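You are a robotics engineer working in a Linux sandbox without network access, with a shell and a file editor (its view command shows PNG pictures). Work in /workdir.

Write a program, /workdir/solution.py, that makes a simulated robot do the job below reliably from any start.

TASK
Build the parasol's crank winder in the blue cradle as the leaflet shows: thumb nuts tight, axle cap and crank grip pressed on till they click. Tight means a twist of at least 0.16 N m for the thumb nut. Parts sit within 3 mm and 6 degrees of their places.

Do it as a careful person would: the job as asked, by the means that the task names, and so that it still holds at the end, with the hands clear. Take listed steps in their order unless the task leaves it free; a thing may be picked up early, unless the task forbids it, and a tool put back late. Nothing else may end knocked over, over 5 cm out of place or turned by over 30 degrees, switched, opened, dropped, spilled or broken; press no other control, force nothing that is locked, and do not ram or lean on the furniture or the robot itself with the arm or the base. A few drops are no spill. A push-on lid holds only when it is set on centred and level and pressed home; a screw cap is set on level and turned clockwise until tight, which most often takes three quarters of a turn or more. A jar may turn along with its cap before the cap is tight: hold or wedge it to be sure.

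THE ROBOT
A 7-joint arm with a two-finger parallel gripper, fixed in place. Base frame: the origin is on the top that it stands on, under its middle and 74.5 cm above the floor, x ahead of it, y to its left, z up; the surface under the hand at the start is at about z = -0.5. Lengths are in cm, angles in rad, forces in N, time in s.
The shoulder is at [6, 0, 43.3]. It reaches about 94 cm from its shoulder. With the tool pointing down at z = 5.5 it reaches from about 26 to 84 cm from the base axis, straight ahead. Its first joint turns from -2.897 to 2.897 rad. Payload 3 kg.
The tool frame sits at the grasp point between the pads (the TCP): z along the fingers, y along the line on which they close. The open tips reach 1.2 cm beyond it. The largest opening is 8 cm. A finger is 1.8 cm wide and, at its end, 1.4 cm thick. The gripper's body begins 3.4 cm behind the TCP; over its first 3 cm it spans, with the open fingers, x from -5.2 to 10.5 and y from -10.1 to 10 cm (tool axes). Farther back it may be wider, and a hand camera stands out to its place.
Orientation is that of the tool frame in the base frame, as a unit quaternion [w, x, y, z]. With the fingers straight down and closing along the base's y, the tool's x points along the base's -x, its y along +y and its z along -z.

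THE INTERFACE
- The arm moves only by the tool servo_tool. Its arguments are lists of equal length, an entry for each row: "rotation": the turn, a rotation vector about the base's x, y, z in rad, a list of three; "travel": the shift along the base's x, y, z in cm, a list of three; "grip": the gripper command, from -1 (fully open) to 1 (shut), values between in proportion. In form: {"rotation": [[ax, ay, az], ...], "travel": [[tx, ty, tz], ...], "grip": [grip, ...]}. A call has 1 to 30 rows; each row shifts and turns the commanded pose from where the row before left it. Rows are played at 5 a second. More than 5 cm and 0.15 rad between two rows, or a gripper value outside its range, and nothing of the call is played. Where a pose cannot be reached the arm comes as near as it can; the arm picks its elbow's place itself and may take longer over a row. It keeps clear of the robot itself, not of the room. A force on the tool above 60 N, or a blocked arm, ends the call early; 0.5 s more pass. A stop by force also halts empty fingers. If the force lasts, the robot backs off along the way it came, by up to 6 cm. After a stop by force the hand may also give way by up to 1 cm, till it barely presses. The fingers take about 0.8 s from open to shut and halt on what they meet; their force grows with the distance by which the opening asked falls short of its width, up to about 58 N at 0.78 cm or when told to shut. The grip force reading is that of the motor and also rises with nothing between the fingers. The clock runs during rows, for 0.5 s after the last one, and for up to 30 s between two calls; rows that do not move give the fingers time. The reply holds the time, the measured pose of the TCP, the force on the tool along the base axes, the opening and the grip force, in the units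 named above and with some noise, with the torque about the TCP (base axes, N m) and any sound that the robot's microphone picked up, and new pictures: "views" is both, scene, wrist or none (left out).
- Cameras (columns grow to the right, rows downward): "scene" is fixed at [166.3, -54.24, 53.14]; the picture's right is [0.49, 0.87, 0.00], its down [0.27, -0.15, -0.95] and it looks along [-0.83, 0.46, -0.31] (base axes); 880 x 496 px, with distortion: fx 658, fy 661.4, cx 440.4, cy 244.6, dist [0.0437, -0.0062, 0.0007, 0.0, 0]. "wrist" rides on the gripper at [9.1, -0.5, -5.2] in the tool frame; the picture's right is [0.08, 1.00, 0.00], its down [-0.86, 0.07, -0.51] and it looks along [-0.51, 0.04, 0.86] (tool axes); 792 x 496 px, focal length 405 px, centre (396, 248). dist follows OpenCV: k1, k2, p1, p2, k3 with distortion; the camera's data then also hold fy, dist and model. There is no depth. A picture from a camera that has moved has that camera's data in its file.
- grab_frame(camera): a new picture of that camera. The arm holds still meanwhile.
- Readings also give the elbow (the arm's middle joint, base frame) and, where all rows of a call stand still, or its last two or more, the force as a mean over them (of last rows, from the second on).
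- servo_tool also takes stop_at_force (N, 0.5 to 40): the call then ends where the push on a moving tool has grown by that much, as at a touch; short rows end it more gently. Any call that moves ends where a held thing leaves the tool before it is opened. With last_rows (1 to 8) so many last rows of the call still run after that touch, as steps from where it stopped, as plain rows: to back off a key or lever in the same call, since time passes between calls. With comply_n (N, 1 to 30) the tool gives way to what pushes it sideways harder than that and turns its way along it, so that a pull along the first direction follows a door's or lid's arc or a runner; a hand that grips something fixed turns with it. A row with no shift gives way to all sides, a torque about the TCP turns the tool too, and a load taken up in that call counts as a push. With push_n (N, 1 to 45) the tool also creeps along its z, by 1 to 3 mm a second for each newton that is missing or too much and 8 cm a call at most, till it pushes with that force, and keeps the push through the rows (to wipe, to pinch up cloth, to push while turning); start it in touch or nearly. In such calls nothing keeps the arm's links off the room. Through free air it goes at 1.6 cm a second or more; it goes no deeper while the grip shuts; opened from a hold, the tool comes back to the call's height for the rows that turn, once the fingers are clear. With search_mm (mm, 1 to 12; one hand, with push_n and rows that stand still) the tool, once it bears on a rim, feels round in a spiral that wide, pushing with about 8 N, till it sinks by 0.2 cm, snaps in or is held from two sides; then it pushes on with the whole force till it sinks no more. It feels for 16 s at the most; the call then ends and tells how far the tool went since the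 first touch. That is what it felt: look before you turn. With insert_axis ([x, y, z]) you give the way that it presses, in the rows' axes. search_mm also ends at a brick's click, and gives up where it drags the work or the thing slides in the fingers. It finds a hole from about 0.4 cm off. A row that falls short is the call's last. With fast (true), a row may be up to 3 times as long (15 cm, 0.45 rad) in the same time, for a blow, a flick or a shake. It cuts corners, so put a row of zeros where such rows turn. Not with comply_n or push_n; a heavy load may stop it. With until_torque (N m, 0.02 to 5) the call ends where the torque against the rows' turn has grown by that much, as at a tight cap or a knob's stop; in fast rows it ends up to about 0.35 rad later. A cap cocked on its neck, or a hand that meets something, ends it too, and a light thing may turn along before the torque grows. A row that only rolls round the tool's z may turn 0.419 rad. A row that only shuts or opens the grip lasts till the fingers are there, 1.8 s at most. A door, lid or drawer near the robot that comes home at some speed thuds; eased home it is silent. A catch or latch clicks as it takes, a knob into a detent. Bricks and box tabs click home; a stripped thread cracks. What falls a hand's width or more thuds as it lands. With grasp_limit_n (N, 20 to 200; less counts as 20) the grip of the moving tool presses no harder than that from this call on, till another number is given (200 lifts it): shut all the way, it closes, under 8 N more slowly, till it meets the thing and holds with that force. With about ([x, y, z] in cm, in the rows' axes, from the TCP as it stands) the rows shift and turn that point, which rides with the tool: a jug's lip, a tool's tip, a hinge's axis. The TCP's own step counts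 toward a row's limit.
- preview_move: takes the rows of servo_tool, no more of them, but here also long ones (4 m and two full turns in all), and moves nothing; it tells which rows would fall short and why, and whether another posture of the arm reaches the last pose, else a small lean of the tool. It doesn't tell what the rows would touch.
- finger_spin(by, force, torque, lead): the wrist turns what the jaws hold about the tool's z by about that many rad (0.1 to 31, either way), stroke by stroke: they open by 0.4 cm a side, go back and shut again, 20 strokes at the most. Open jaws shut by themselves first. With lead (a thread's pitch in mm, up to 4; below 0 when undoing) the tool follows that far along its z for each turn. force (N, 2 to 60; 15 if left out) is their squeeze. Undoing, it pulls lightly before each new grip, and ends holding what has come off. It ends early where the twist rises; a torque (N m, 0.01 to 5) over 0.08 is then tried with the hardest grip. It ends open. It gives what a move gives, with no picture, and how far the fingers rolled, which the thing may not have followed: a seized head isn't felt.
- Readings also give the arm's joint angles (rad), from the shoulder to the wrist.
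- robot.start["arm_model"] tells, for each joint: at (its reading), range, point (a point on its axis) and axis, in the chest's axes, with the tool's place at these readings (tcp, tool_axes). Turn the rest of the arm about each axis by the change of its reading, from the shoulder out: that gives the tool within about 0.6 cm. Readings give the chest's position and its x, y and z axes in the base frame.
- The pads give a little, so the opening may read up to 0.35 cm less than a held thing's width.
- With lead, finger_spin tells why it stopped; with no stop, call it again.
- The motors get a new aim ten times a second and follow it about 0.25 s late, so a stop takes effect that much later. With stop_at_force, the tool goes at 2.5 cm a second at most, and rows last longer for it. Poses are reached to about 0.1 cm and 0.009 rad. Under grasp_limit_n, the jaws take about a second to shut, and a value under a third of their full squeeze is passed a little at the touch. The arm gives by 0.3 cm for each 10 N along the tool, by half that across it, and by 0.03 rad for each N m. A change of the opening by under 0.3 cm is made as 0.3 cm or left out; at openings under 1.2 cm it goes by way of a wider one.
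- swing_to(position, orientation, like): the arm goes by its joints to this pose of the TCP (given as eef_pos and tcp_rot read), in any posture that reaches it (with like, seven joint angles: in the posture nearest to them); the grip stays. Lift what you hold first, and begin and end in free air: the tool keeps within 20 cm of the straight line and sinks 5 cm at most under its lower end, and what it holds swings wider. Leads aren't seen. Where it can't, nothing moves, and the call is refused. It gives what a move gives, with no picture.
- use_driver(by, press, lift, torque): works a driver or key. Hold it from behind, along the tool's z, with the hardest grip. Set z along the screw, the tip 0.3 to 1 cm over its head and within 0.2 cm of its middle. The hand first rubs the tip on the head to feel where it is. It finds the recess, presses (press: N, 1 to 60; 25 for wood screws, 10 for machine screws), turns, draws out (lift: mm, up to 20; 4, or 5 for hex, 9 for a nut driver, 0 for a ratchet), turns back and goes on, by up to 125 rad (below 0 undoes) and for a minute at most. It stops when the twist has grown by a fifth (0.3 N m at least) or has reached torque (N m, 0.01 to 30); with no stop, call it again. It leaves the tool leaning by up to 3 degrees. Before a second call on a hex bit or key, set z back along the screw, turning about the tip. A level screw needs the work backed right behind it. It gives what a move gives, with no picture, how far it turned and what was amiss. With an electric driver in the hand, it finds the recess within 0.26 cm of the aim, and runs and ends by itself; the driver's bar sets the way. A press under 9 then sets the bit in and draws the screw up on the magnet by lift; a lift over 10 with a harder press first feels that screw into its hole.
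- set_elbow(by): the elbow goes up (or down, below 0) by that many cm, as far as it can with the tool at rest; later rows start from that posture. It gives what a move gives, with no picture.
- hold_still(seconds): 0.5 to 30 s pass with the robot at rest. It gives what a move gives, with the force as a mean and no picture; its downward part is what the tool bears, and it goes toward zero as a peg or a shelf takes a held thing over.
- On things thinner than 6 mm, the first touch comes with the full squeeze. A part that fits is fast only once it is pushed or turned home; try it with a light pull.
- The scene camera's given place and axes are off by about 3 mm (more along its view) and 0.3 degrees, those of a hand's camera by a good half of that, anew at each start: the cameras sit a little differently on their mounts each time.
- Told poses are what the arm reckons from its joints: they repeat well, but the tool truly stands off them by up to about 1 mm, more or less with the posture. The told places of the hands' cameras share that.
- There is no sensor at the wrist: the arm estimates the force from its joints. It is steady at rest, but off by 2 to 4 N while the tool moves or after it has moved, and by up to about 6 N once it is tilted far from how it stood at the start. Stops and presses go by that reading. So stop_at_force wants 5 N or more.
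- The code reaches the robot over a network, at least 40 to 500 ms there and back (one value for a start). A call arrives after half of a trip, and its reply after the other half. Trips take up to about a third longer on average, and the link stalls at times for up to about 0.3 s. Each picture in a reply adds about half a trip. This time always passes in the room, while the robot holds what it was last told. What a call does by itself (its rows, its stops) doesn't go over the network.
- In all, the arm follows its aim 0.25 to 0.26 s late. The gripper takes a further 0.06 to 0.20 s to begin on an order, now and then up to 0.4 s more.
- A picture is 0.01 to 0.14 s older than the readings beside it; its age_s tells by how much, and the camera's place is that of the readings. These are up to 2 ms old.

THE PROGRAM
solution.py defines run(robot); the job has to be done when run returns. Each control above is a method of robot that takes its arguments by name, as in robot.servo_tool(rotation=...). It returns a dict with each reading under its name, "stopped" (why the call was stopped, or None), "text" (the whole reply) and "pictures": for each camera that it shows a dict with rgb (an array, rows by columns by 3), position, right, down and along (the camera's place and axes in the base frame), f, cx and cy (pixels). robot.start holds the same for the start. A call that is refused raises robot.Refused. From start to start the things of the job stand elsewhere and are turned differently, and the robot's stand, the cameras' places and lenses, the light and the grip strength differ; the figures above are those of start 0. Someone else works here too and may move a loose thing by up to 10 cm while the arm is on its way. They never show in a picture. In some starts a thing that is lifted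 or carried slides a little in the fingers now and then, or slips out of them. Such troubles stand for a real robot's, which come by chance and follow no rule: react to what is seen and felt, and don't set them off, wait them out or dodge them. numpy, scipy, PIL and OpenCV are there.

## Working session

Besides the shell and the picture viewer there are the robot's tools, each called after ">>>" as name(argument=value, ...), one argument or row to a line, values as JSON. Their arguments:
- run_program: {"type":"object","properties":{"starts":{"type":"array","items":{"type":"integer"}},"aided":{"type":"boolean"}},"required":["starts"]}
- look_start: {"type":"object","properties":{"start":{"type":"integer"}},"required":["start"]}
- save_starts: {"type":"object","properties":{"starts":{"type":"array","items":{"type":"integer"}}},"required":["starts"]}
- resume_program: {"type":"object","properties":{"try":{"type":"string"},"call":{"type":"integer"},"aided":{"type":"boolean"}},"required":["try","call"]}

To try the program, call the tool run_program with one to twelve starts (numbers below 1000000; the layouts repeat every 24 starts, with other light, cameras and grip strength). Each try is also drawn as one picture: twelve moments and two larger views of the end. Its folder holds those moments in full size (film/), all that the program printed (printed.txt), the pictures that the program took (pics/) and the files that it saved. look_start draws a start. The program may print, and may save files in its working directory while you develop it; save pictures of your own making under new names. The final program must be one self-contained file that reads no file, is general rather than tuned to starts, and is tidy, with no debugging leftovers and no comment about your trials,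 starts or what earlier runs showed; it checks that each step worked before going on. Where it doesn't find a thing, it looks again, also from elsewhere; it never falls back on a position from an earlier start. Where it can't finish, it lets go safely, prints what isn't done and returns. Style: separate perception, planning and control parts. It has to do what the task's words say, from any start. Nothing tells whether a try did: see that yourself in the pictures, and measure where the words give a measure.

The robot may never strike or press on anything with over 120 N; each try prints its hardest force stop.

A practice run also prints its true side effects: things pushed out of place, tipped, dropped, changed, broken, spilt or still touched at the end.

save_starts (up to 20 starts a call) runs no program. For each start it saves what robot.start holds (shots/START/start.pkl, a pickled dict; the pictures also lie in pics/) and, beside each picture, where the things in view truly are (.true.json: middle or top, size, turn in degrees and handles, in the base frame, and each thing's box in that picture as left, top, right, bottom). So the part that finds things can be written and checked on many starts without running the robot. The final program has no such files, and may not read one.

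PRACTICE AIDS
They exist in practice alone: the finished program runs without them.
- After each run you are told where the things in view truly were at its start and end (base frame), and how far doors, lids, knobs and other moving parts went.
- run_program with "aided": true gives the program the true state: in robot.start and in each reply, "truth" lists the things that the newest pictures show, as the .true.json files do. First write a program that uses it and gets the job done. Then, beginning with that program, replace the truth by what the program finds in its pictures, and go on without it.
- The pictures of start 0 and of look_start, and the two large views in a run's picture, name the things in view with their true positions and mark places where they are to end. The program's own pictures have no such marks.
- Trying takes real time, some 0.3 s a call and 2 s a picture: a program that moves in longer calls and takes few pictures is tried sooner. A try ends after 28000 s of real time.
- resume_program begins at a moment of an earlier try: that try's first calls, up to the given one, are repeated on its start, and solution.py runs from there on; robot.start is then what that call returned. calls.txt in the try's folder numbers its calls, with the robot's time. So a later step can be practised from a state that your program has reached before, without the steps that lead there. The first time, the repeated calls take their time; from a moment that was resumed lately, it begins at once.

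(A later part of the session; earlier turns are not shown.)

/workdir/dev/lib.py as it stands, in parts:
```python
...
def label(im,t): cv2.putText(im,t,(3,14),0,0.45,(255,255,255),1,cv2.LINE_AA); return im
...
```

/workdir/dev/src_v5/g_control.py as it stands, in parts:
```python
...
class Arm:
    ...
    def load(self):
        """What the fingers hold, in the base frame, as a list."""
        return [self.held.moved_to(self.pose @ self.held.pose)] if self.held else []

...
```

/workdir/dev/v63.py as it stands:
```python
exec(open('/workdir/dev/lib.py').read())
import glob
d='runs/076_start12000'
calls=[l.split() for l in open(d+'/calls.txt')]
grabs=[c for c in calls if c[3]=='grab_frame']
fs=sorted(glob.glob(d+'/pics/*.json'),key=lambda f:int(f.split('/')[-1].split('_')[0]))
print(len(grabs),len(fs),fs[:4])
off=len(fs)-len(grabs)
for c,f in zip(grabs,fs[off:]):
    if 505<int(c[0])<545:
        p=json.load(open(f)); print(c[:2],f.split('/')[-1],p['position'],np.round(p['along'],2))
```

View /workdir/view/inner5.png

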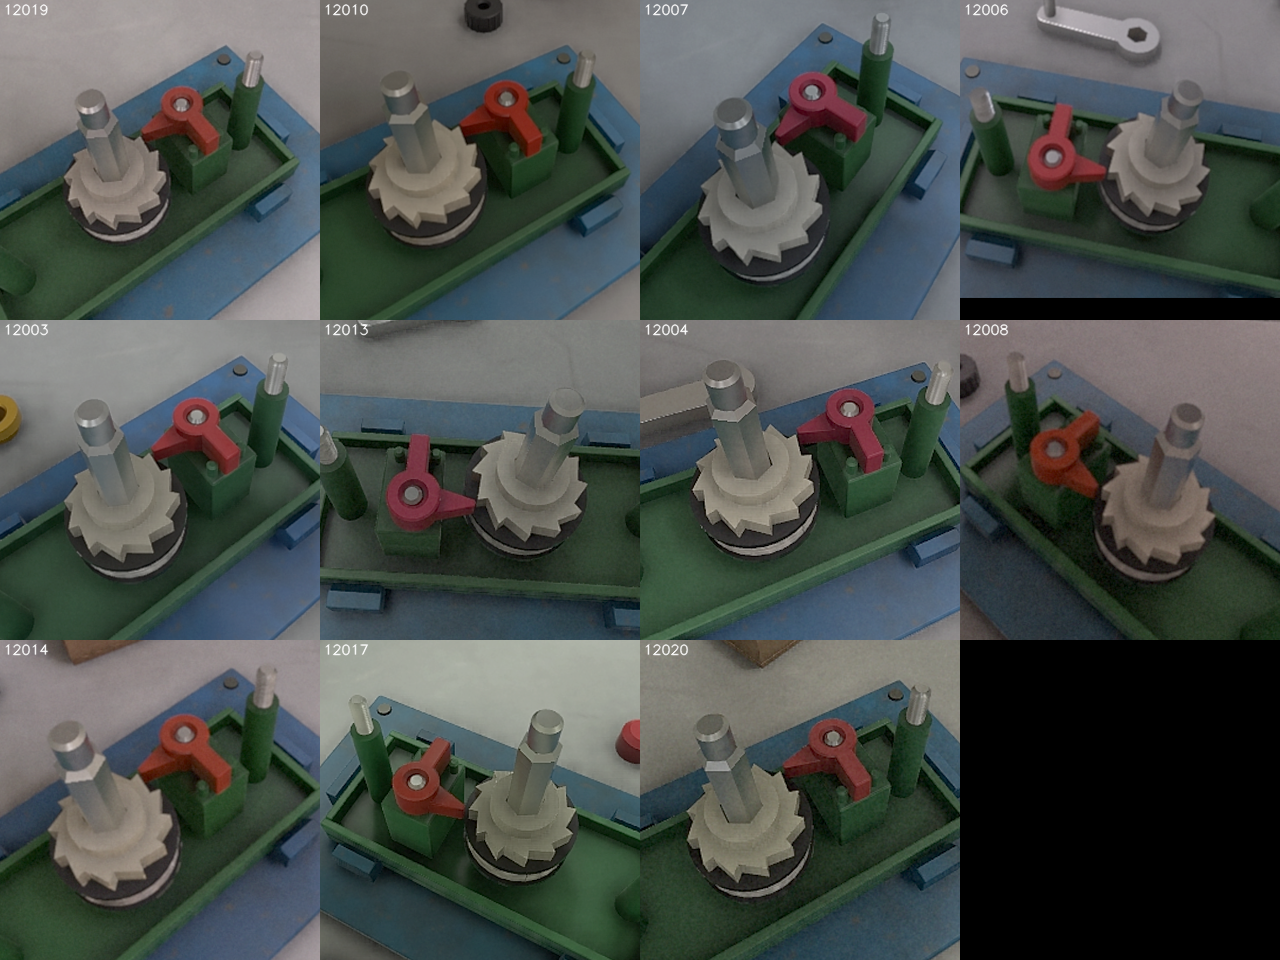

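View /workdir/view/ends5.png

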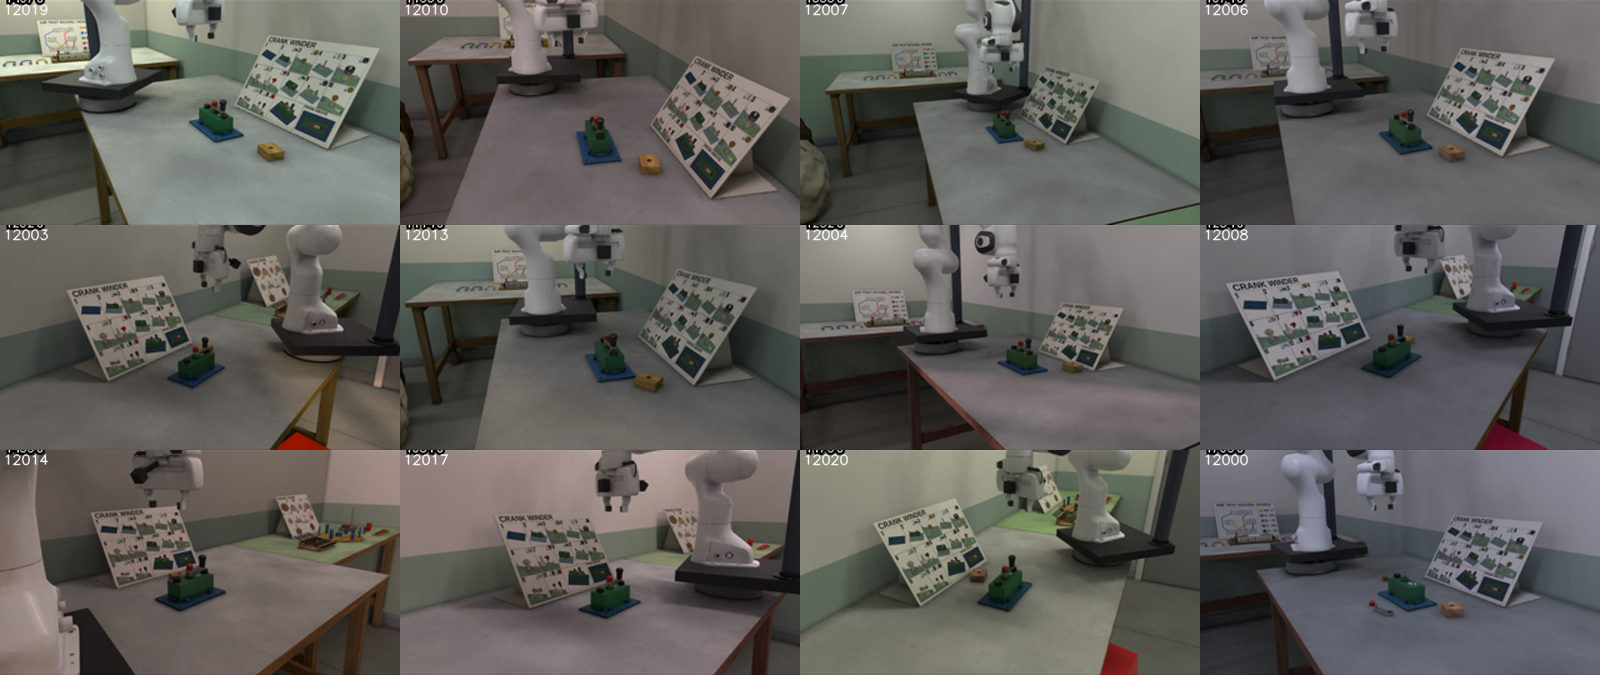

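```bash
cd /workdir && sed -n 462,506p runs/076_start12000/calls.txt | tr '\n' ';'; echo; sed -i 's/505<int(c\[0\])<545/462<int(c[0])<507/' dev/v63.py; python3 dev/v63.py
```

```text
462 752.6 s grab_frame;463 752.9 s preview_move;464 755.6 s servo_tool;465 755.8 s grab_frame;466 756.0 s preview_move;467 759.6 s servo_tool;468 759.8 s grab_frame;469 760.0 s preview_move;470 763.0 s servo_tool;471 763.2 s grab_frame;472 763.5 s preview_move;473 766.4 s servo_tool;474 766.6 s grab_frame;475 766.9 s preview_move;476 769.1 s servo_tool;477 769.3 s grab_frame;478 769.6 s preview_move;479 776.2 s servo_tool;480 777.2 s set_elbow;481 779.4 s swing_to;482 779.6 s grab_frame;483 779.9 s preview_move;484 783.6 s servo_tool;485 783.8 s grab_frame;486 784.1 s preview_move;487 787.0 s servo_tool;488 787.2 s grab_frame;489 787.5 s preview_move;490 792.8 s servo_tool;491 793.0 s grab_frame;492 793.3 s preview_move;493 798.0 s servo_tool;494 799.0 s set_elbow;495 801.7 s swing_to;496 801.9 s grab_frame;497 802.2 s preview_move;498 805.9 s servo_tool;499 806.0 s grab_frame;500 811.3 s preview_move;501 818.8 s servo_tool;502 821.5 s servo_tool;503 821.7 s grab_frame;504 822.1 s preview_move;505 826.1 s servo_tool;506 826.4 s grab_frame;
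270 272 ['runs/076_start12000/pics/000_wrist.json', 'runs/076_start12000/pics/000_scene.json', 'runs/076_start12000/pics/001_wrist.json', 'runs/076_start12000/pics/002_scene.json']
['465', '755.8'] 509_wrist.json [43.32, 9.75, 26.7] [ 0.07 -0.61 -0.79]
['468', '759.8'] 512_wrist.json [64.79, -8.83, 26.64] [ 0.36 -0.5  -0.79]
['471', '763.2'] 515_wrist.json [62.1, 1.64, 26.64] [ 0.62  0.07 -0.78]
['474', '766.6'] 518_wrist.json [63.6, 11.67, 26.66] [ 0.24  0.57 -0.78]
['477', '769.3'] 521_wrist.json [77.06, 12.79, 26.69] [-0.24  0.57 -0.79]
['482', '779.6'] 527_wrist.json [29.21, 29.58, 26.52] [-0.58  0.21 -0.78]
['485', '783.8'] 530_wrist.json [40.64, 40.14, 26.54] [-0.35 -0.51 -0.78]
['488', '787.2'] 533_wrist.json [13.87, 52.42, 26.55] [-0.02 -0.62 -0.78]
['491', '793.0'] 536_wrist.json [51.88, 0.59, 26.6] [-0.61 -0.08 -0.79]
['496', '801.9'] 541_wrist.json [14.01, -45.22, 26.48] [-0.17  0.6  -0.78]
['499', '806.0'] 544_wrist.json [-6.47, -35.53, 26.57] [ 0.62 -0.01 -0.79]
['503', '821.7'] 549_wrist.json [55.94, 13.0, 18.32] [ 0.62 -0.03 -0.79]
['506', '826.4'] 552_wrist.json [62.14, 4.67, 18.22] [ 0.04  0.62 -0.78]
```

```bash
cd /workdir; cmp solution.py dev/final_v5.py && echo same; sed -n 418,462p runs/076_start12000/calls.txt | tr '\n' ';'; echo; sed -i 's/462<int(c\[0\])<507/405<int(c[0])<463/' dev/v63.py; python3 dev/v63.py
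```

```text
same
418 690.2 s preview_move;419 692.3 s servo_tool;420 692.5 s grab_frame;421 692.9 s preview_move;422 696.4 s servo_tool;423 696.6 s grab_frame;424 697.0 s preview_move;425 699.7 s servo_tool;426 701.1 s set_elbow;427 701.3 s grab_frame;428 705.1 s grab_frame;429 705.6 s preview_move;430 707.3 s servo_tool;431 707.5 s grab_frame;432 707.8 s preview_move;433 709.9 s servo_tool;434 710.1 s grab_frame;435 710.4 s preview_move;436 712.5 s servo_tool;437 712.7 s grab_frame;438 713.0 s preview_move;439 715.1 s servo_tool;440 715.3 s grab_frame;441 715.6 s preview_move;442 718.8 s servo_tool;443 719.0 s grab_frame;444 721.9 s preview_move;445 725.4 s servo_tool;446 725.6 s grab_frame;447 726.0 s preview_move;448 729.3 s servo_tool;449 729.5 s grab_frame;450 730.0 s preview_move;451 732.6 s servo_tool;452 733.9 s set_elbow;453 734.1 s grab_frame;454 734.5 s preview_move;455 741.2 s servo_tool;456 743.8 s servo_tool;457 745.1 s set_elbow;458 745.3 s grab_frame;459 748.8 s preview_move;460 751.1 s servo_tool;461 752.4 s set_elbow;462 752.6 s grab_frame;
270 272 ['runs/076_start12000/pics/000_wrist.json', 'runs/076_start12000/pics/000_scene.json', 'runs/076_start12000/pics/001_wrist.json', 'runs/076_start12000/pics/002_scene.json']
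['408', '674.9'] 450_wrist.json [88.59, 24.29, 12.36] [-0.04 -0.07 -1.  ]
['420', '692.5'] 462_wrist.json [75.05, -4.48, 23.49] [ 0.25  0.57 -0.79]
['423', '696.6'] 466_wrist.json [69.54, 15.03, 23.49] [ 0.57 -0.25 -0.78]
['427', '701.3'] 470_wrist.json [81.78, 26.09, 20.66] [ 0.07 -0.61 -0.79]
['428', '705.1'] 471_wrist.json [81.77, 26.09, 20.65] [ 0.07 -0.61 -0.79]
['431', '707.5'] 474_wrist.json [77.43, 14.51, 26.57] [ 0.11 -0.61 -0.78]
['434', '710.1'] 477_wrist.json [62.4, 18.17, 26.61] [ 0.55 -0.29 -0.78]
['437', '712.7'] 480_wrist.json [61.79, 4.73, 26.6] [ 0.61  0.11 -0.78]
['440', '715.3'] 483_wrist.json [64.01, -8.62, 26.6] [ 0.42  0.46 -0.78]
['443', '719.0'] 486_wrist.json [71.25, 6.92, 26.61] [ 0.3   0.55 -0.78]
['446', '725.6'] 489_wrist.json [50.75, 2.87, 19.31] [ 0.32  0.53 -0.78]
['449', '729.5'] 492_wrist.json [67.08, 5.4, 19.3] [-0.53  0.32 -0.79]
['453', '734.1'] 497_wrist.json [71.24, 18.1, 16.86] [-0.54 -0.3  -0.79]
['458', '745.3'] 502_wrist.json [56.19, 23.86, 19.24] [ 0.14 -0.6  -0.79]
['462', '752.6'] 506_wrist.json [64.33, 10.14, 26.65] [ 0.07 -0.61 -0.79]
```

```bash
cd /workdir && cat src/g_control.py
```

```text
# ======================================================================================
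# Control
# ======================================================================================


class Arm:
    """Drives the tool through poses and keeps its latest readings."""

    STILL = np.zeros(3), np.zeros(3)
    ROLL = 0.4  # the turn of one row that only rolls the tool
    GIVE = np.array([0.015, 0.015, 0.03])  # cm for each N, with the tool pointing down
    EMPTY = 0.25  # shut fingers that hold something are open by more than this

    def __init__(self, robot):
        self.robot = robot
        self.mount = Mount()
        self.held = None  # the body in the fingers, in the tool frame
        self.held_width = 0.0  # the opening at which it was taken
        self.slide = SLIDE  # how far it may slide down and still hang in the fingers
        self.clicked = False
        self._read(robot.start)
        self.aim = self.pose
        self.width = self.opening
        self.camera = self.pose.inv @ self.look().told

    def _read(self, reply):
        w, x, y, z = reply["tcp_rot"]
        self.pose = Pose(Rotation.from_quat([x, y, z, w]).as_matrix(), reply["eef_pos"])
        self.opening, self.joints = reply["opening"], np.array(reply["joint angles"])
        self.force, self.torque = np.array(reply["contact_force"]), reply["wrist_torque"][2]
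        self.clicked |= any(sound in str(reply.get("heard")) for sound in ("snap", "click"))
        return reply

    @property
    def twisted(self):
        """Whether the elbow has drifted to one side, or the wrist has turned over."""
        return abs(self.joints[2]) > 0.5 or abs(self.joints[4]) > 1.6

    @property
    def cramped(self):
        """Whether the wrist has turned over so far that its joints leave it little freedom."""
        return abs(self.joints[4]) > 2.3

    @property
    def hold_lost(self):
        """Whether what is held has slid so far that the fingers have closed on a thinner place."""
        return self.opening < self.held_width - 0.15

    @property
    def load(self):
        """What the fingers hold, in the base frame, as a list."""
        return [self.held.moved_to(self.pose @ self.held.pose)] if self.held else []

    @property
    def hull(self):
        """Points all over the hand and what it holds, in the tool frame."""
        load = [self.held(self.held.shape.bulk), self.held(self.held.shape.edges[::3, 0])] if self.held else []
        return np.concatenate([hand_points(max(self.opening, self.width)), *load])

    def _subdivide(self, poses, stride):
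        """The way from the commanded pose through these poses, in steps that fit into one row each."""
        steps = []
        for a, b in zip([self.aim, *poses], poses):
            shift, turn = a.step_to(b)
            count = int(max(np.linalg.norm(shift) / stride, np.linalg.norm(turn) / 0.145)) + 1
            steps += [a.shifted(shift * k / count).turned(turn * k / count) for k in range(1, count + 1)]
        return steps

    def _rows(self, poses):
        return [a.step_to(b) for a, b in zip([self.aim, *poses], poses)]

    def _arguments(self, rows, widths=None):
        widths = np.full(len(rows), self.width) if widths is None else np.array(widths)
        return dict(travel=[shift.tolist() for shift, _ in rows], rotation=[turn.tolist() for _, turn in rows],
                    grip=np.clip(1 - 2 * widths / FULL_OPENING, -1, 1).tolist())

    def reaches(self, poses):
        """Whether the robot's own check finds all of these poses in reach, one after the other."""
        rows = self._rows(poses[::-1][::len(poses) // 30 + 1][::-1])
        return "would fall short" not in self.robot.preview_move(**self._arguments(rows))["text"]

    def follow(self, poses, stride=4.5, **options):
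        """Moves through the poses, by at most `stride` in each row; gives why it was stopped, or None."""
        stopped = None
        while poses and not stopped:
            poses = self._subdivide(poses, stride)
            leg, poses = poses[:30], poses[30:]
            reply = self._read(self.robot.servo_tool(**self._arguments(self._rows(leg)), **options))
            stopped, fell_short = reply["stopped"], "out of reach" in reply["text"]
            self.aim = self.pose if stopped or fell_short else leg[-1]
            if fell_short and np.linalg.norm(self.pose.step_to(leg[-1]), axis=1) @ (1, 10) > 0.7:
                stopped = stopped or "out of reach"
        if self.held and ("left the tool" in str(stopped) or self.opening < self.EMPTY):
            raise Trouble("it slipped out of the fingers")
        return stopped

    def move(self, poses, gently=False):
        """Moves through poses where nothing should be in the way; `gently` is slow, and stops at a touch."""
        stopped = self.follow(poses, 0.5, stop_at_force=14) if gently else self.follow(poses)
        if stopped:
            raise Trouble(f"a move ended early ({stopped.split(';')[0]})")

    def feel(self, pose, force):
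        """Creeps toward a pose until the tool is there or is pushed back with this force, then eases off."""
        self.follow([pose], 0.2, stop_at_force=force)
        if np.linalg.norm(self.aim.t - self.pose.t) > 0.3:
            self.follow([self.pose])

    def feel_for_hole(self):
        self.follow([self.aim] * 2, push_n=10, search_mm=3, insert_axis=[0, 0, -1])
        self.aim = self.pose

    def push_down(self, home):
        """Pushes straight down, harder and harder, till something clicks or the tool sinks no more; then eases off.

        At the height `home`, a light push is enough to tell that it sinks no more.
        """
        start, rest, push = self.aim, self.force, np.zeros(3)
        for _ in range(14):
            height = self.pose.t[2]
            stopped = self.follow([self.aim.shifted(self.GIVE * np.maximum(push - 53 * UP, -11))], 0.06)
            push = self.force - rest
            note("push", push[2], height - self.pose.t[2], push[:2], self.clicked)
            firm = push[2] > (18 if self.pose.t[2] < home + 0.05 else 48)
            if stopped or self.clicked or (firm and self.pose.t[2] > height - 0.03):
                break
        self.follow([Pose(start.R, [*start.t[:2], self.pose.t[2] + 0.3])], 0.15)

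    def settle(self, pose, within=0.03, tries=4):
        """Nudges the tool until its measured pose is the one asked."""
        if np.linalg.norm(self.aim.step_to(pose)) > 0.01:
            self.follow([pose])
        for _ in range(tries):
            shift, turn = self.pose.step_to(pose)
            if np.linalg.norm(shift * (1, 1, 0.5)) < within and np.linalg.norm(turn) < 0.006:
                break
            self.follow([self.aim.shifted(0.6 * shift).turned(0.6 * turn)])
        self.aim = pose

    def raise_elbow(self):
        self._read(self.robot.set_elbow(by=30))

    def untwist(self, bearing, roll):
        """Swings the arm into the posture with upper arm and forearm in one upright plane; needs free air."""
        _, pitch, twist, elbow, wrist, bend, _ = self.joints
        like = np.array([bearing, pitch * np.cos(twist), 0, elbow, 0, bend * np.cos(wrist), roll]).tolist()
        x, y, z, w = Rotation.from_matrix(self.aim.R).as_quat().tolist()
        with contextlib.suppress(self.robot.Refused):
            self._read(self.robot.swing_to(position=self.aim.t.tolist(), orientation=[w, x, y, z], like=like))
            self.aim = self.pose

    def set_width(self, width):
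        """Opens or shuts the fingers, with their full force; gives the opening."""
        self.width = min(width, FULL_OPENING)
        self._read(self.robot.servo_tool(**self._arguments([self.STILL]), grasp_limit_n=200))
        return self.opening

    def twirl(self, rolls, advance):
        """One quick clockwise stroke on a free-running nut, with a grip so light that it slips when the nut seats."""
        forth, back = ([(np.zeros(3), self.aim.axis * self.ROLL * way)] * rolls for way in (1, -1))
        rows = [self.STILL, (self.aim.axis * advance, np.zeros(3)), *forth, self.STILL, *back]
        widths = [0] * (rolls + 2) + [self.width] * (rolls + 1)
        stopped = self._read(self.robot.servo_tool(**self._arguments(rows, widths), grasp_limit_n=20))["stopped"]
        self.aim = self.pose if stopped else self.aim @ Pose.at(z=advance)
        if stopped:
            raise Trouble(f"a stroke was {stopped}")

    def tighten(self, torque):
        """One slow clockwise stroke with the hardest grip, till a nut resists with about this torque.

        Gives the torque that the nut then bears at rest: what the reading loses as the fingers let go.
        """
        start, width = self.aim, self.width
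        self.set_width(0)
        self.follow([start @ Pose.at(yaw=angle) for angle in np.linspace(0.1, 2.8, 28)], until_torque=torque)
        self.follow([self.aim @ Pose.at(yaw=0.06)] * 3)
        loaded = self.torque
        self.set_width(width)
        borne = loaded - self.torque
        note("tighten", (start.inv @ self.pose).yaw, borne)
        self.move([start])
        return borne

    def look(self):
        """A wrist picture."""
        picture = self.robot.grab_frame(camera="wrist")["pictures"]["wrist"]
        return View(picture, self.mount, self.pose, [Body(jaws(round(self.opening, 1)), self.pose), *self.load])

    def look_from_afar(self):
        """A picture of the fixed camera."""
        return View(self.robot.grab_frame(camera="scene")["pictures"]["scene"], Mount())
```

```bash
cd /workdir; sed -n 406,421p runs/076_start12000/calls.txt | tr '\n' ';'; echo; ls runs/076_start12000/film; cat > dev/v65.py <<'E'
exec(open('/workdir/dev/lib.py').read())
ims=[]
for n in (450,462,466,470):
    f='runs/076_start12000/pics/%03d_wrist.'%n
    p=json.load(open(f+'json')); e,a=np.array(p['position']),np.array(p['along'])
    print(n,'looks at',(e-a*(e[2]+0.4)/a[2]).round(1))
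    ims.append(label(cv2.resize(cv2.imread(f+'png'),(634,397)),str(n)))
cv2.imwrite('view/slip12000.png',np.vstack([np.hstack(ims[:2]),np.hstack(ims[2:])]))
E
python3 dev/v65.py; grep -n "^SLIDE" src/*.py; grep -n "def beneath" -A12 src/e_plan.py; grep -n "def settings_down" -A60 src/f_grasp.py
```

```text
406 672.4 s servo_tool;407 674.7 s servo_tool;408 674.9 s grab_frame;409 676.8 s servo_tool;410 677.7 s servo_tool;411 679.0 s servo_tool;412 680.3 s servo_tool;413 680.6 s preview_move;414 680.9 s preview_move;415 684.0 s servo_tool;416 689.0 s servo_tool;417 690.0 s servo_tool;418 690.2 s preview_move;419 692.3 s servo_tool;420 692.5 s grab_frame;421 692.9 s preview_move;
00_0s.png
01_37s.png
02_120s.png
03_178s.png
04_257s.png
05_405s.png
06_558s.png
07_862s.png
08_1014s.png
09_1188s.png
10_1470s.png
11_1706s.png
450 looks at [88.1 23.4 -0.4]
462 looks at [82.7 12.7 -0.4]
466 looks at [87.   7.5 -0.4]
470 looks at [83.6  9.7 -0.4]
src/e_plan.py:5:SLIDE = 1.0  # extra room under a carried part, which may slide down in the fingers
155:    def beneath(self, points):
156-        """How high the things near each point stand above the table."""
157-        return self.layers[-1].take(self._cells(points)) / 100
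158-
159-    def clearance(self, points):
160-        """The margin that each set of points keeps to the things (0 where it touches them or the table)."""
161-        cells, above = self._cells(points), 100 * (points[..., 2] - self.table)
162-        kept = np.zeros(points.shape[:-2])
163-        for margin, layer in zip(self.MARGINS, self.layers):
164-            ground = layer.take(cells)
165-            kept[(above > np.where(ground > 0, ground + 100 * (margin - self.MARGINS[0]), 5)).all(-1)] = margin
166-        return kept
167-
212:    def settings_down(self, step, body, seat, grasps, ground, relief):
213-        """Grasps, each with a pose on the table, that leave a part more upright or easier to get at, best first."""
214-        spots = list(itertools.islice(self.free_spots(body, ground, relief), 6))
215-        other_side, second_best = heading(self.kinematics.polar(body.middle)[0] + 50 * DEG) @ body.pose.R, []
216-        for _, grasp, pose in step.rightings(body, grasps)[:80]:
217-            stays_fallen = body.tilt > UPRIGHT and angle_between(pose.R[2], body.pose.R[2]) < UPRIGHT
218-            for goal in self.placings(body.moved_to(pose), grasp, spots, relief, other_side if stays_fallen else UP):
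219-                if self.fittings(step, body.moved_to(goal), seat, relief):
220-                    yield grasp, goal
221-                else:
222-                    second_best.append((grasp, goal))
223-            if len(second_best) > 10:
224-                break
225-        yield from second_best
226-
227-    def lettings_go(self, body, hull, ground, relief):
228-        """Tool poses that leave a held part on the table, with the fingers straight down, however it comes to lie."""
229-        for spot in self.free_spots(body, ground, relief):
230-            tool = self.kinematics.roll_up([*self.kinematics.polar(spot), 0, np.pi, 0, 0])
231-            yield tool.shifted(UP * (relief.table - tool(hull)[:, 2].min()))
232-
233-    def placings(self, body, grasp, spots, relief, side):
234-        """For each spot where there is room, the handiest way to turn a held part there: with a side to the robot."""
235-        for spot in spots:
236-            away = heading(self.kinematics.polar(spot)[0])
237-            goals = [Pose.at(*spot, yaw) @ body.pose for yaw in np.arange(0, 360, 20) * DEG]
238-            goals = [goal for goal in goals if relief.clearance(body.moved_to(goal)(body.shape.bulk) + 0.2 * UP) >= 1]
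239-            costs = [self.rate([(goal @ grasp.hold).shifted(UP * z) for z in (0, 6)], relief, grasp.width + 1)
240-                     + 3 * away @ goal.R @ side for goal in goals]
241-            if min(costs, default=np.inf) < np.inf:
242-                yield goals[np.argmin(costs)]
```

View /workdir/view/slip12000.png

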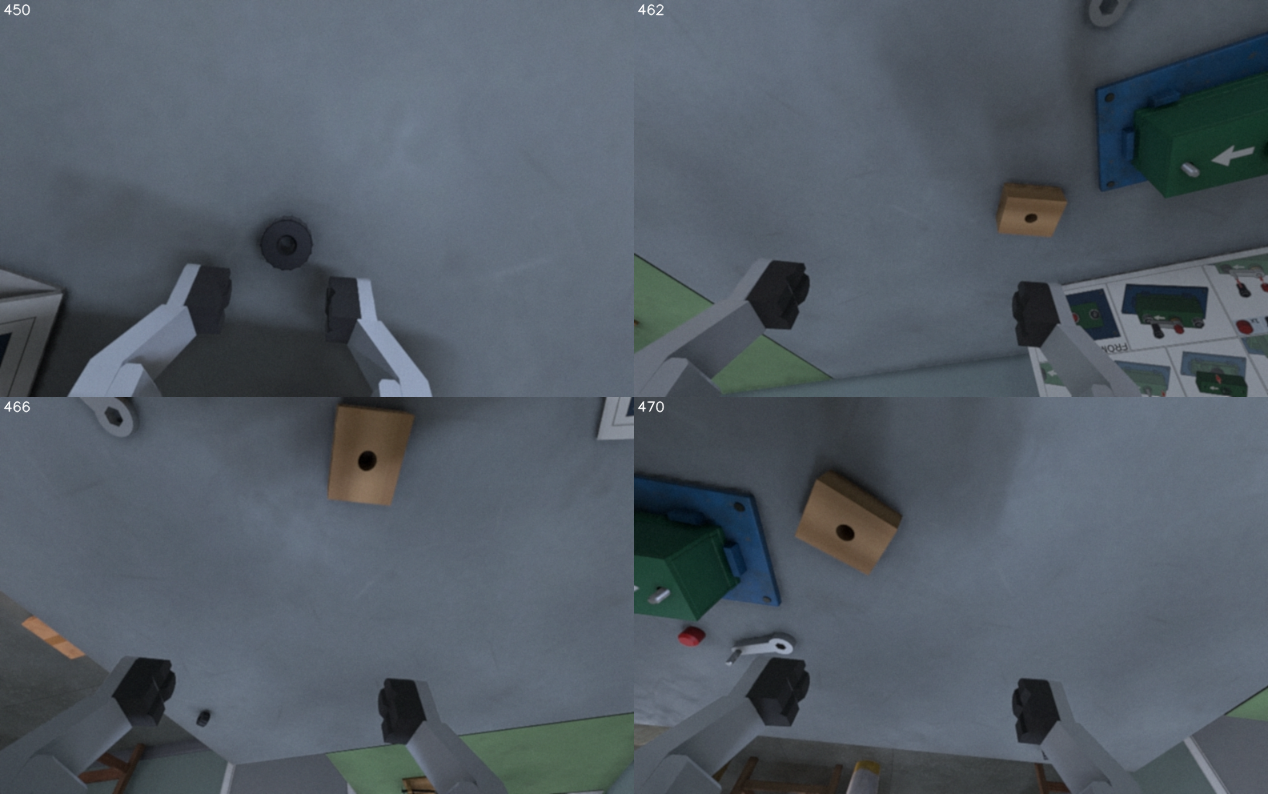

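```bash
cd /workdir; cmp solution.py dev/final_v5.py && echo same; grep -n -E "open\(|np\.load|pickle|imread|imwrite|truth|note\(|dump\(|TODO|debug|start [0-9]|sleep" solution.py; grep -n -E "^(import|from) " solution.py; grep -n "print(" solution.py; head -16 solution.py; grep -n -A1 "^# ====" solution.py | grep -v "====" | grep "#"
```

```text
same
6:import contextlib
7:import itertools
8:from functools import cached_property, lru_cache
10:import cv2
11:import numpy as np
12:from scipy import ndimage
13:from scipy.spatial import ConvexHull
14:from scipy.spatial.transform import Rotation
2156:        print(f"{step.name}: it is tight, at {max(borne):.2f} N m")
2179:        print(f"{step.name}:", "it has clicked" if self.arm.clicked else "no click was heard")
2286:                print(f"{name}: {trouble}")
2308:        print("The winder is built.")
2310:        print(f"Stopped: {trouble}. Not fitted:", [step.name for step in STEPS[len(builder.scene.built):]])
"""Builds the parasol's crank winder in the blue cradle, step by step as the leaflet shows.

The file has five parts: geometry and part drawings, perception, planning, control, and the job.
Lengths are in cm, angles in rad, forces in N.
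"""
import contextlib
import itertools
from functools import cached_property, lru_cache

import cv2
import numpy as np
from scipy import ndimage
from scipy.spatial import ConvexHull
from scipy.spatial.transform import Rotation

# ======================================================================================
17-# Geometry
289-# Drawings of the parts, at nominal size; each stands on z = 0 as it does in the winder
398-# Perception: matching drawings to pictures
697-# Perception: finding things on the table
967-# Planning: reach, clearance and routes
1251-# Planning: the leaflet's steps, and how to hold each part
1495-# Control
1686-# The job: looking about
1947-# The job: building
```

>>> run_program(
  starts=[12001,12002,12005,12009,12011,12012],
)

```text
start 12001: the program ran to its end; ended at 1209 s after 704 calls; force stops 0; side effects: none; picture: runs/077_start12001/film.png
truly, at the start (base frame, cm): green winder case middle [19.6, -17.0, 3.3], turned -82.0 degrees; brass bush middle [32.5, 6.8, 0.6], turned 174.0 degrees; hex axle middle [35.7, -7.1, 4.7], turned -90.0 degrees; cord spool middle [44.0, 30.2, 0.7], turned 13.0 degrees; ratchet wheel middle [32.4, 23.7, 0.5], turned -94.0 degrees; red pawl middle [61.7, 30.6, 0.4], turned -164.0 degrees; green hood middle [62.4, 17.9, 2.4], turned 93.0 degrees; brass bush middle [29.4, 3.5, 0.6], turned 28.0 degrees; crank arm middle [28.4, 27.8, 1.3], turned 43.0 degrees; thumb nut middle [70.3, 20.7, 0.5], turned -152.0 degrees; thumb nut middle [57.4, 31.8, 0.5], turned -83.0 degrees; red axle cap middle [35.0, 17.2, 0.6], turned -51.0 degrees; crank grip middle [81.1, 1.3, 1.0], turned 153.0 degrees; leaflet middle [57.3, -16.3, 12.7], turned -150.0 degrees; wooden axle block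 middle [35.7, -7.1, 1.2], turned -179.0 degrees
truly, at the end (base frame, cm): green winder case middle [47.7, 13.7, 4.2], turned -150.0 degrees; brass bush middle [48.4, 14.0, 7.3], turned 53.0 degrees; green hood middle [47.8, 13.7, 4.8], turned -150.0 degrees; crank arm middle [46.0, 12.6, 9.5], turned -151.0 degrees; thumb nut middle [52.9, 16.8, 7.2], turned -104.0 degrees; thumb nut middle [42.5, 10.7, 7.2], turned 62.0 degrees; red axle cap middle [48.4, 13.9, 10.1], turned 156.0 degrees; crank grip middle [43.4, 11.2, 10.9], turned 65.0 degrees; wooden axle block middle [35.7, -7.1, 1.2], turned -179.0 degrees; leaflet middle [57.3, -16.3, 12.7], turned -150.0 degrees
first thumb nut: it is tight, at 0.28 N m
second thumb nut: it is tight, at 0.32 N m
axle cap: it has clicked
crank grip: it has clicked
The winder is built.

start 12002: the program ran to its end; ended at 1075 s after 640 calls; force stops 0; side effects: none; picture: runs/077_start12002/film.png
truly, at the start (base frame, cm): green winder case middle [4.3, -31.2, 2.6], turned 19.0 degrees; brass bush middle [33.1, -42.8, 0.0], turned 83.0 degrees; hex axle middle [14.4, -64.9, 3.8], turned -177.0 degrees; cord spool middle [37.6, -29.1, 0.1], turned 128.0 degrees; ratchet wheel middle [29.6, -50.3, 0.0], turned 85.0 degrees; red pawl middle [6.1, -48.4, -0.2], turned -68.0 degrees; green hood middle [18.5, -80.4, 1.8], turned -111.0 degrees; brass bush middle [29.0, -61.2, 0.0], turned -109.0 degrees; crank arm middle [-2.9, -62.3, 0.7], turned -94.0 degrees; thumb nut middle [30.3, -55.2, 0.0], turned 102.0 degrees; thumb nut middle [18.5, -24.3, 0.0], turned -132.0 degrees; red axle cap middle [6.2, -38.0, 0.1], turned 145.0 degrees; crank grip middle [27.6, -45.9, 0.4], turned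 -130.0 degrees
truly, at the end (base frame, cm): green winder case middle [18.1, -47.1, 3.4], turned -99.0 degrees; brass bush middle [18.2, -46.4, 6.4], turned -28.0 degrees; green hood middle [18.1, -47.0, 4.0], turned -99.0 degrees; crank arm middle [17.8, -48.9, 8.4], turned -98.0 degrees; thumb nut middle [17.3, -52.7, 6.2], turned -138.0 degrees; thumb nut middle [19.0, -41.5, 6.2], turned -11.0 degrees; red axle cap middle [18.2, -46.4, 8.9], turned 38.0 degrees; crank grip middle [17.4, -51.7, 9.7], turned 179.0 degrees; wooden axle block middle [14.4, -64.9, 0.6], turned -113.0 degrees; leaflet middle [47.7, -56.9, 13.2], turned -98.0 degrees
first thumb nut: it slipped out of the fingers
first thumb nut: it is tight, at 0.22 N m
second thumb nut: it is tight, at 0.36 N m
axle cap: it has clicked
crank grip: it has clicked
The winder is built.

start 12005: the program ran to its end; ended at 1075 s after 680 calls; force stops 0; side effects: none; picture: runs/077_start12005/film.png
truly, at the start (base frame, cm): green winder case middle [69.4, -46.2, 2.9], turned 54.0 degrees; brass bush middle [46.0, -30.8, 0.2], turned -15.0 degrees; hex axle middle [64.1, -24.5, 4.3], turned 171.0 degrees; cord spool middle [48.7, -43.2, 0.3], turned 60.0 degrees; ratchet wheel middle [32.5, -0.2, 0.1], turned -145.0 degrees; red pawl middle [32.1, -28.5, 0.0], turned 124.0 degrees; green hood middle [32.3, -14.0, 2.0], turned 63.0 degrees; brass bush middle [49.8, -3.8, 0.2], turned -83.0 degrees; crank arm middle [56.0, -39.7, 0.9], turned -115.0 degrees; thumb nut middle [26.3, 1.0, 0.1], turned -108.0 degrees; thumb nut middle [43.3, 14.9, 0.1], turned -178.0 degrees; red axle cap middle [37.8, 1.8, 0.2], turned 77.0 degrees; crank grip middle [56.3, -8.2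, 0.6], turned 152.0 degrees; leaflet middle [70.5, 2.3, 13.7], turned -47.0 degrees
truly, at the end (base frame, cm): green winder case middle [48.6, -18.0, 3.8], turned -48.0 degrees; green hood middle [48.4, -18.0, 4.4], turned -48.0 degrees; brass bush middle [48.0, -17.5, 7.0], turned -107.0 degrees; crank arm middle [49.9, -19.5, 9.1], turned -46.0 degrees; thumb nut middle [52.6, -22.5, 6.8], turned -88.0 degrees; thumb nut middle [44.5, -13.6, 6.8], turned -156.0 degrees; red axle cap middle [48.1, -17.6, 9.7], turned 47.0 degrees; crank grip middle [52.0, -21.7, 10.5], turned -116.0 degrees; wooden axle block middle [64.2, -24.5, 0.8], turned -76.0 degrees; leaflet middle [70.5, 2.3, 13.7], turned -47.0 degrees
first thumb nut: it is tight, at 0.52 N m
second thumb nut: it is tight, at 0.29 N m
axle cap: it has clicked
crank grip: it has clicked
The winder is built.

start 12009: the program ran to its end; ended at 1315 s after 664 calls; force stops 0; side effects: none; picture: runs/077_start12009/film.png
truly, at the start (base frame, cm): green winder case middle [22.8, 43.1, 2.3], turned 140.0 degrees; brass bush middle [35.2, 6.7, -0.2], turned -122.0 degrees; hex axle middle [75.0, 13.5, 3.5], turned -166.0 degrees; cord spool middle [70.5, -9.8, -0.1], turned -106.0 degrees; ratchet wheel middle [41.7, 4.7, -0.2], turned 143.0 degrees; red pawl middle [36.7, 29.7, -0.3], turned 9.0 degrees; green hood middle [87.9, 5.6, 1.5], turned -10.0 degrees; brass bush middle [87.5, 14.3, -0.2], turned -98.0 degrees; crank arm middle [46.8, 27.0, 0.5], turned 112.0 degrees; thumb nut middle [40.7, 29.0, -0.2], turned -51.0 degrees; thumb nut middle [40.6, 14.0, -0.2], turned -125.0 degrees; red axle cap middle [62.3, 24.3, -0.1], turned -5.0 degrees; crank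 grip middle [43.4, 18.0, 0.2], turned 120.0 degrees; leaflet middle [66.8, 42.4, 12.4], turned -13.0 degrees; wooden axle block middle [75.0, 13.5, 0.4], turned -23.0 degrees
truly, at the end (base frame, cm): green winder case middle [56.7, 13.2, 3.1], turned -12.0 degrees; brass bush middle [56.0, 13.4, 6.0], turned -133.0 degrees; green hood middle [56.6, 13.3, 3.7], turned -12.0 degrees; crank arm middle [58.3, 12.8, 7.9], turned -15.0 degrees; thumb nut middle [62.0, 12.0, 5.8], turned -138.0 degrees; thumb nut middle [51.3, 14.3, 5.8], turned -179.0 degrees; red axle cap middle [56.0, 13.4, 8.4], turned -11.0 degrees; crank grip middle [61.0, 12.1, 9.2], turned -32.0 degrees; wooden axle block middle [75.0, 13.5, 0.4], turned -23.0 degrees
first thumb nut: it is tight, at 0.39 N m
second thumb nut: it is tight, at 0.32 N m
axle cap: it has clicked
crank grip: it has clicked
The winder is built.

start 12011: the program ran to its end; ended at 1080 s after 723 calls; force stops 1, the hardest at 60 N; side effects: none; picture: runs/077_start12011/film.png
truly, at the start (base frame, cm): green winder case middle [41.1, -8.3, 2.6], turned 158.0 degrees; brass bush middle [38.2, -39.0, 0.3], turned 71.0 degrees; hex axle middle [60.5, -38.3, 3.8], turned 42.0 degrees; cord spool middle [29.7, 4.8, 0.4], turned -48.0 degrees; ratchet wheel middle [32.3, -32.3, 0.2], turned -50.0 degrees; red pawl middle [55.2, -28.3, 0.1], turned 19.0 degrees; green hood middle [53.6, -57.4, 1.9], turned 75.0 degrees; brass bush middle [26.0, -13.9, 0.3], turned 43.0 degrees; crank arm middle [43.1, -44.0, 0.9], turned 55.0 degrees; thumb nut middle [67.8, -36.5, 0.2], turned -22.0 degrees; thumb nut middle [37.7, -19.4, 0.2], turned -145.0 degrees; red axle cap middle [64.7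, -23.6, 0.3], turned 57.0 degrees; crank grip middle [40.2, -32.8, 0.6], turned -138.0 degrees; wooden axle block middle [60.5, -38.3, 0.8], turned -45.0 degrees
truly, at the end (base frame, cm): green winder case middle [48.3, -30.1, 3.4], turned -48.0 degrees; brass bush middle [47.9, -29.6, 6.1], turned 72.0 degrees; green hood middle [48.2, -30.0, 4.0], turned -48.0 degrees; crank arm middle [49.5, -31.4, 8.0], turned -47.0 degrees; thumb nut middle [44.9, -26.2, 6.0], turned 169.0 degrees; thumb nut middle [51.8, -33.9, 6.0], turned 40.0 degrees; red axle cap middle [47.9, -29.7, 8.5], turned 6.0 degrees; crank grip middle [51.2, -33.3, 9.2], turned -98.0 degrees; wooden axle block middle [60.5, -38.3, 0.8], turned -45.0 degrees; leaflet middle [72.7, -10.8, 13.4], turned -47.0 degrees
case: it slipped out of the fingers
case: it slipped out of the fingers
first thumb nut: it is tight, at 0.23 N m
second thumb nut: it is tight, at 0.27 N m
axle cap: it has clicked
crank grip: it has clicked
The winder is built.

start 12012: the program ran to its end; ended at 1160 s after 743 calls; force stops 0; side effects: none; picture: runs/077_start12012/film.png
truly, at the start (base frame, cm): green winder case middle [79.9, -36.3, 2.6], turned 55.0 degrees; brass bush middle [38.3, -5.3, -0.2], turned 132.0 degrees; hex axle middle [62.9, -29.2, 3.9], turned 109.0 degrees; cord spool middle [49.1, -7.6, -0.1], turned 19.0 degrees; ratchet wheel middle [46.0, -37.1, -0.2], turned -81.0 degrees; red pawl middle [64.1, -19.2, -0.4], turned -59.0 degrees; green hood middle [29.2, 7.5, 1.7], turned 163.0 degrees; brass bush middle [62.4, -12.4, -0.2], turned 179.0 degrees; crank arm middle [66.1, -50.8, 0.6], turned 59.0 degrees; thumb nut middle [36.7, -10.1, -0.2],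 turned 3.0 degrees; thumb nut middle [28.5, -15.4, -0.2], turned -34.0 degrees; red axle cap middle [22.6, -24.8, -0.1], turned -108.0 degrees; crank grip middle [56.3, -11.8, 0.2], turned 58.0 degrees; wooden axle block middle [62.9, -29.2, 0.5], turned -35.0 degrees; leaflet middle [66.5, 2.5, 11.8], turned -33.0 degrees
truly, at the end (base frame, cm): green winder case middle [49.7, -19.9, 3.4], turned -42.0 degrees; green hood middle [49.6, -19.9, 4.1], turned -42.0 degrees; brass bush middle [49.1, -19.5, 6.6], turned 133.0 degrees; crank arm middle [51.2, -21.2, 8.8], turned -42.0 degrees; thumb nut middle [45.2, -15.8, 6.4], turned 100.0 degrees; thumb nut middle [54.2, -24.0, 6.4], turned 69.0 degrees; red axle cap middle [49.1, -19.4, 9.4], turned -146.0 degrees; crank grip middle [53.4, -23.2, 10.2], turned -96.0 degrees; wooden axle block middle [62.9, -29.2, 0.5], turned -35.0 degrees; leaflet middle [66.5, 2.5, 11.8], turned -33.0 degrees
hood: it slipped out of the fingers
first thumb nut: it is tight, at 0.42 N m
second thumb nut: it is tight, at 0.43 N m
axle cap: it has clicked
crank grip: it has clicked
The winder is built.
```

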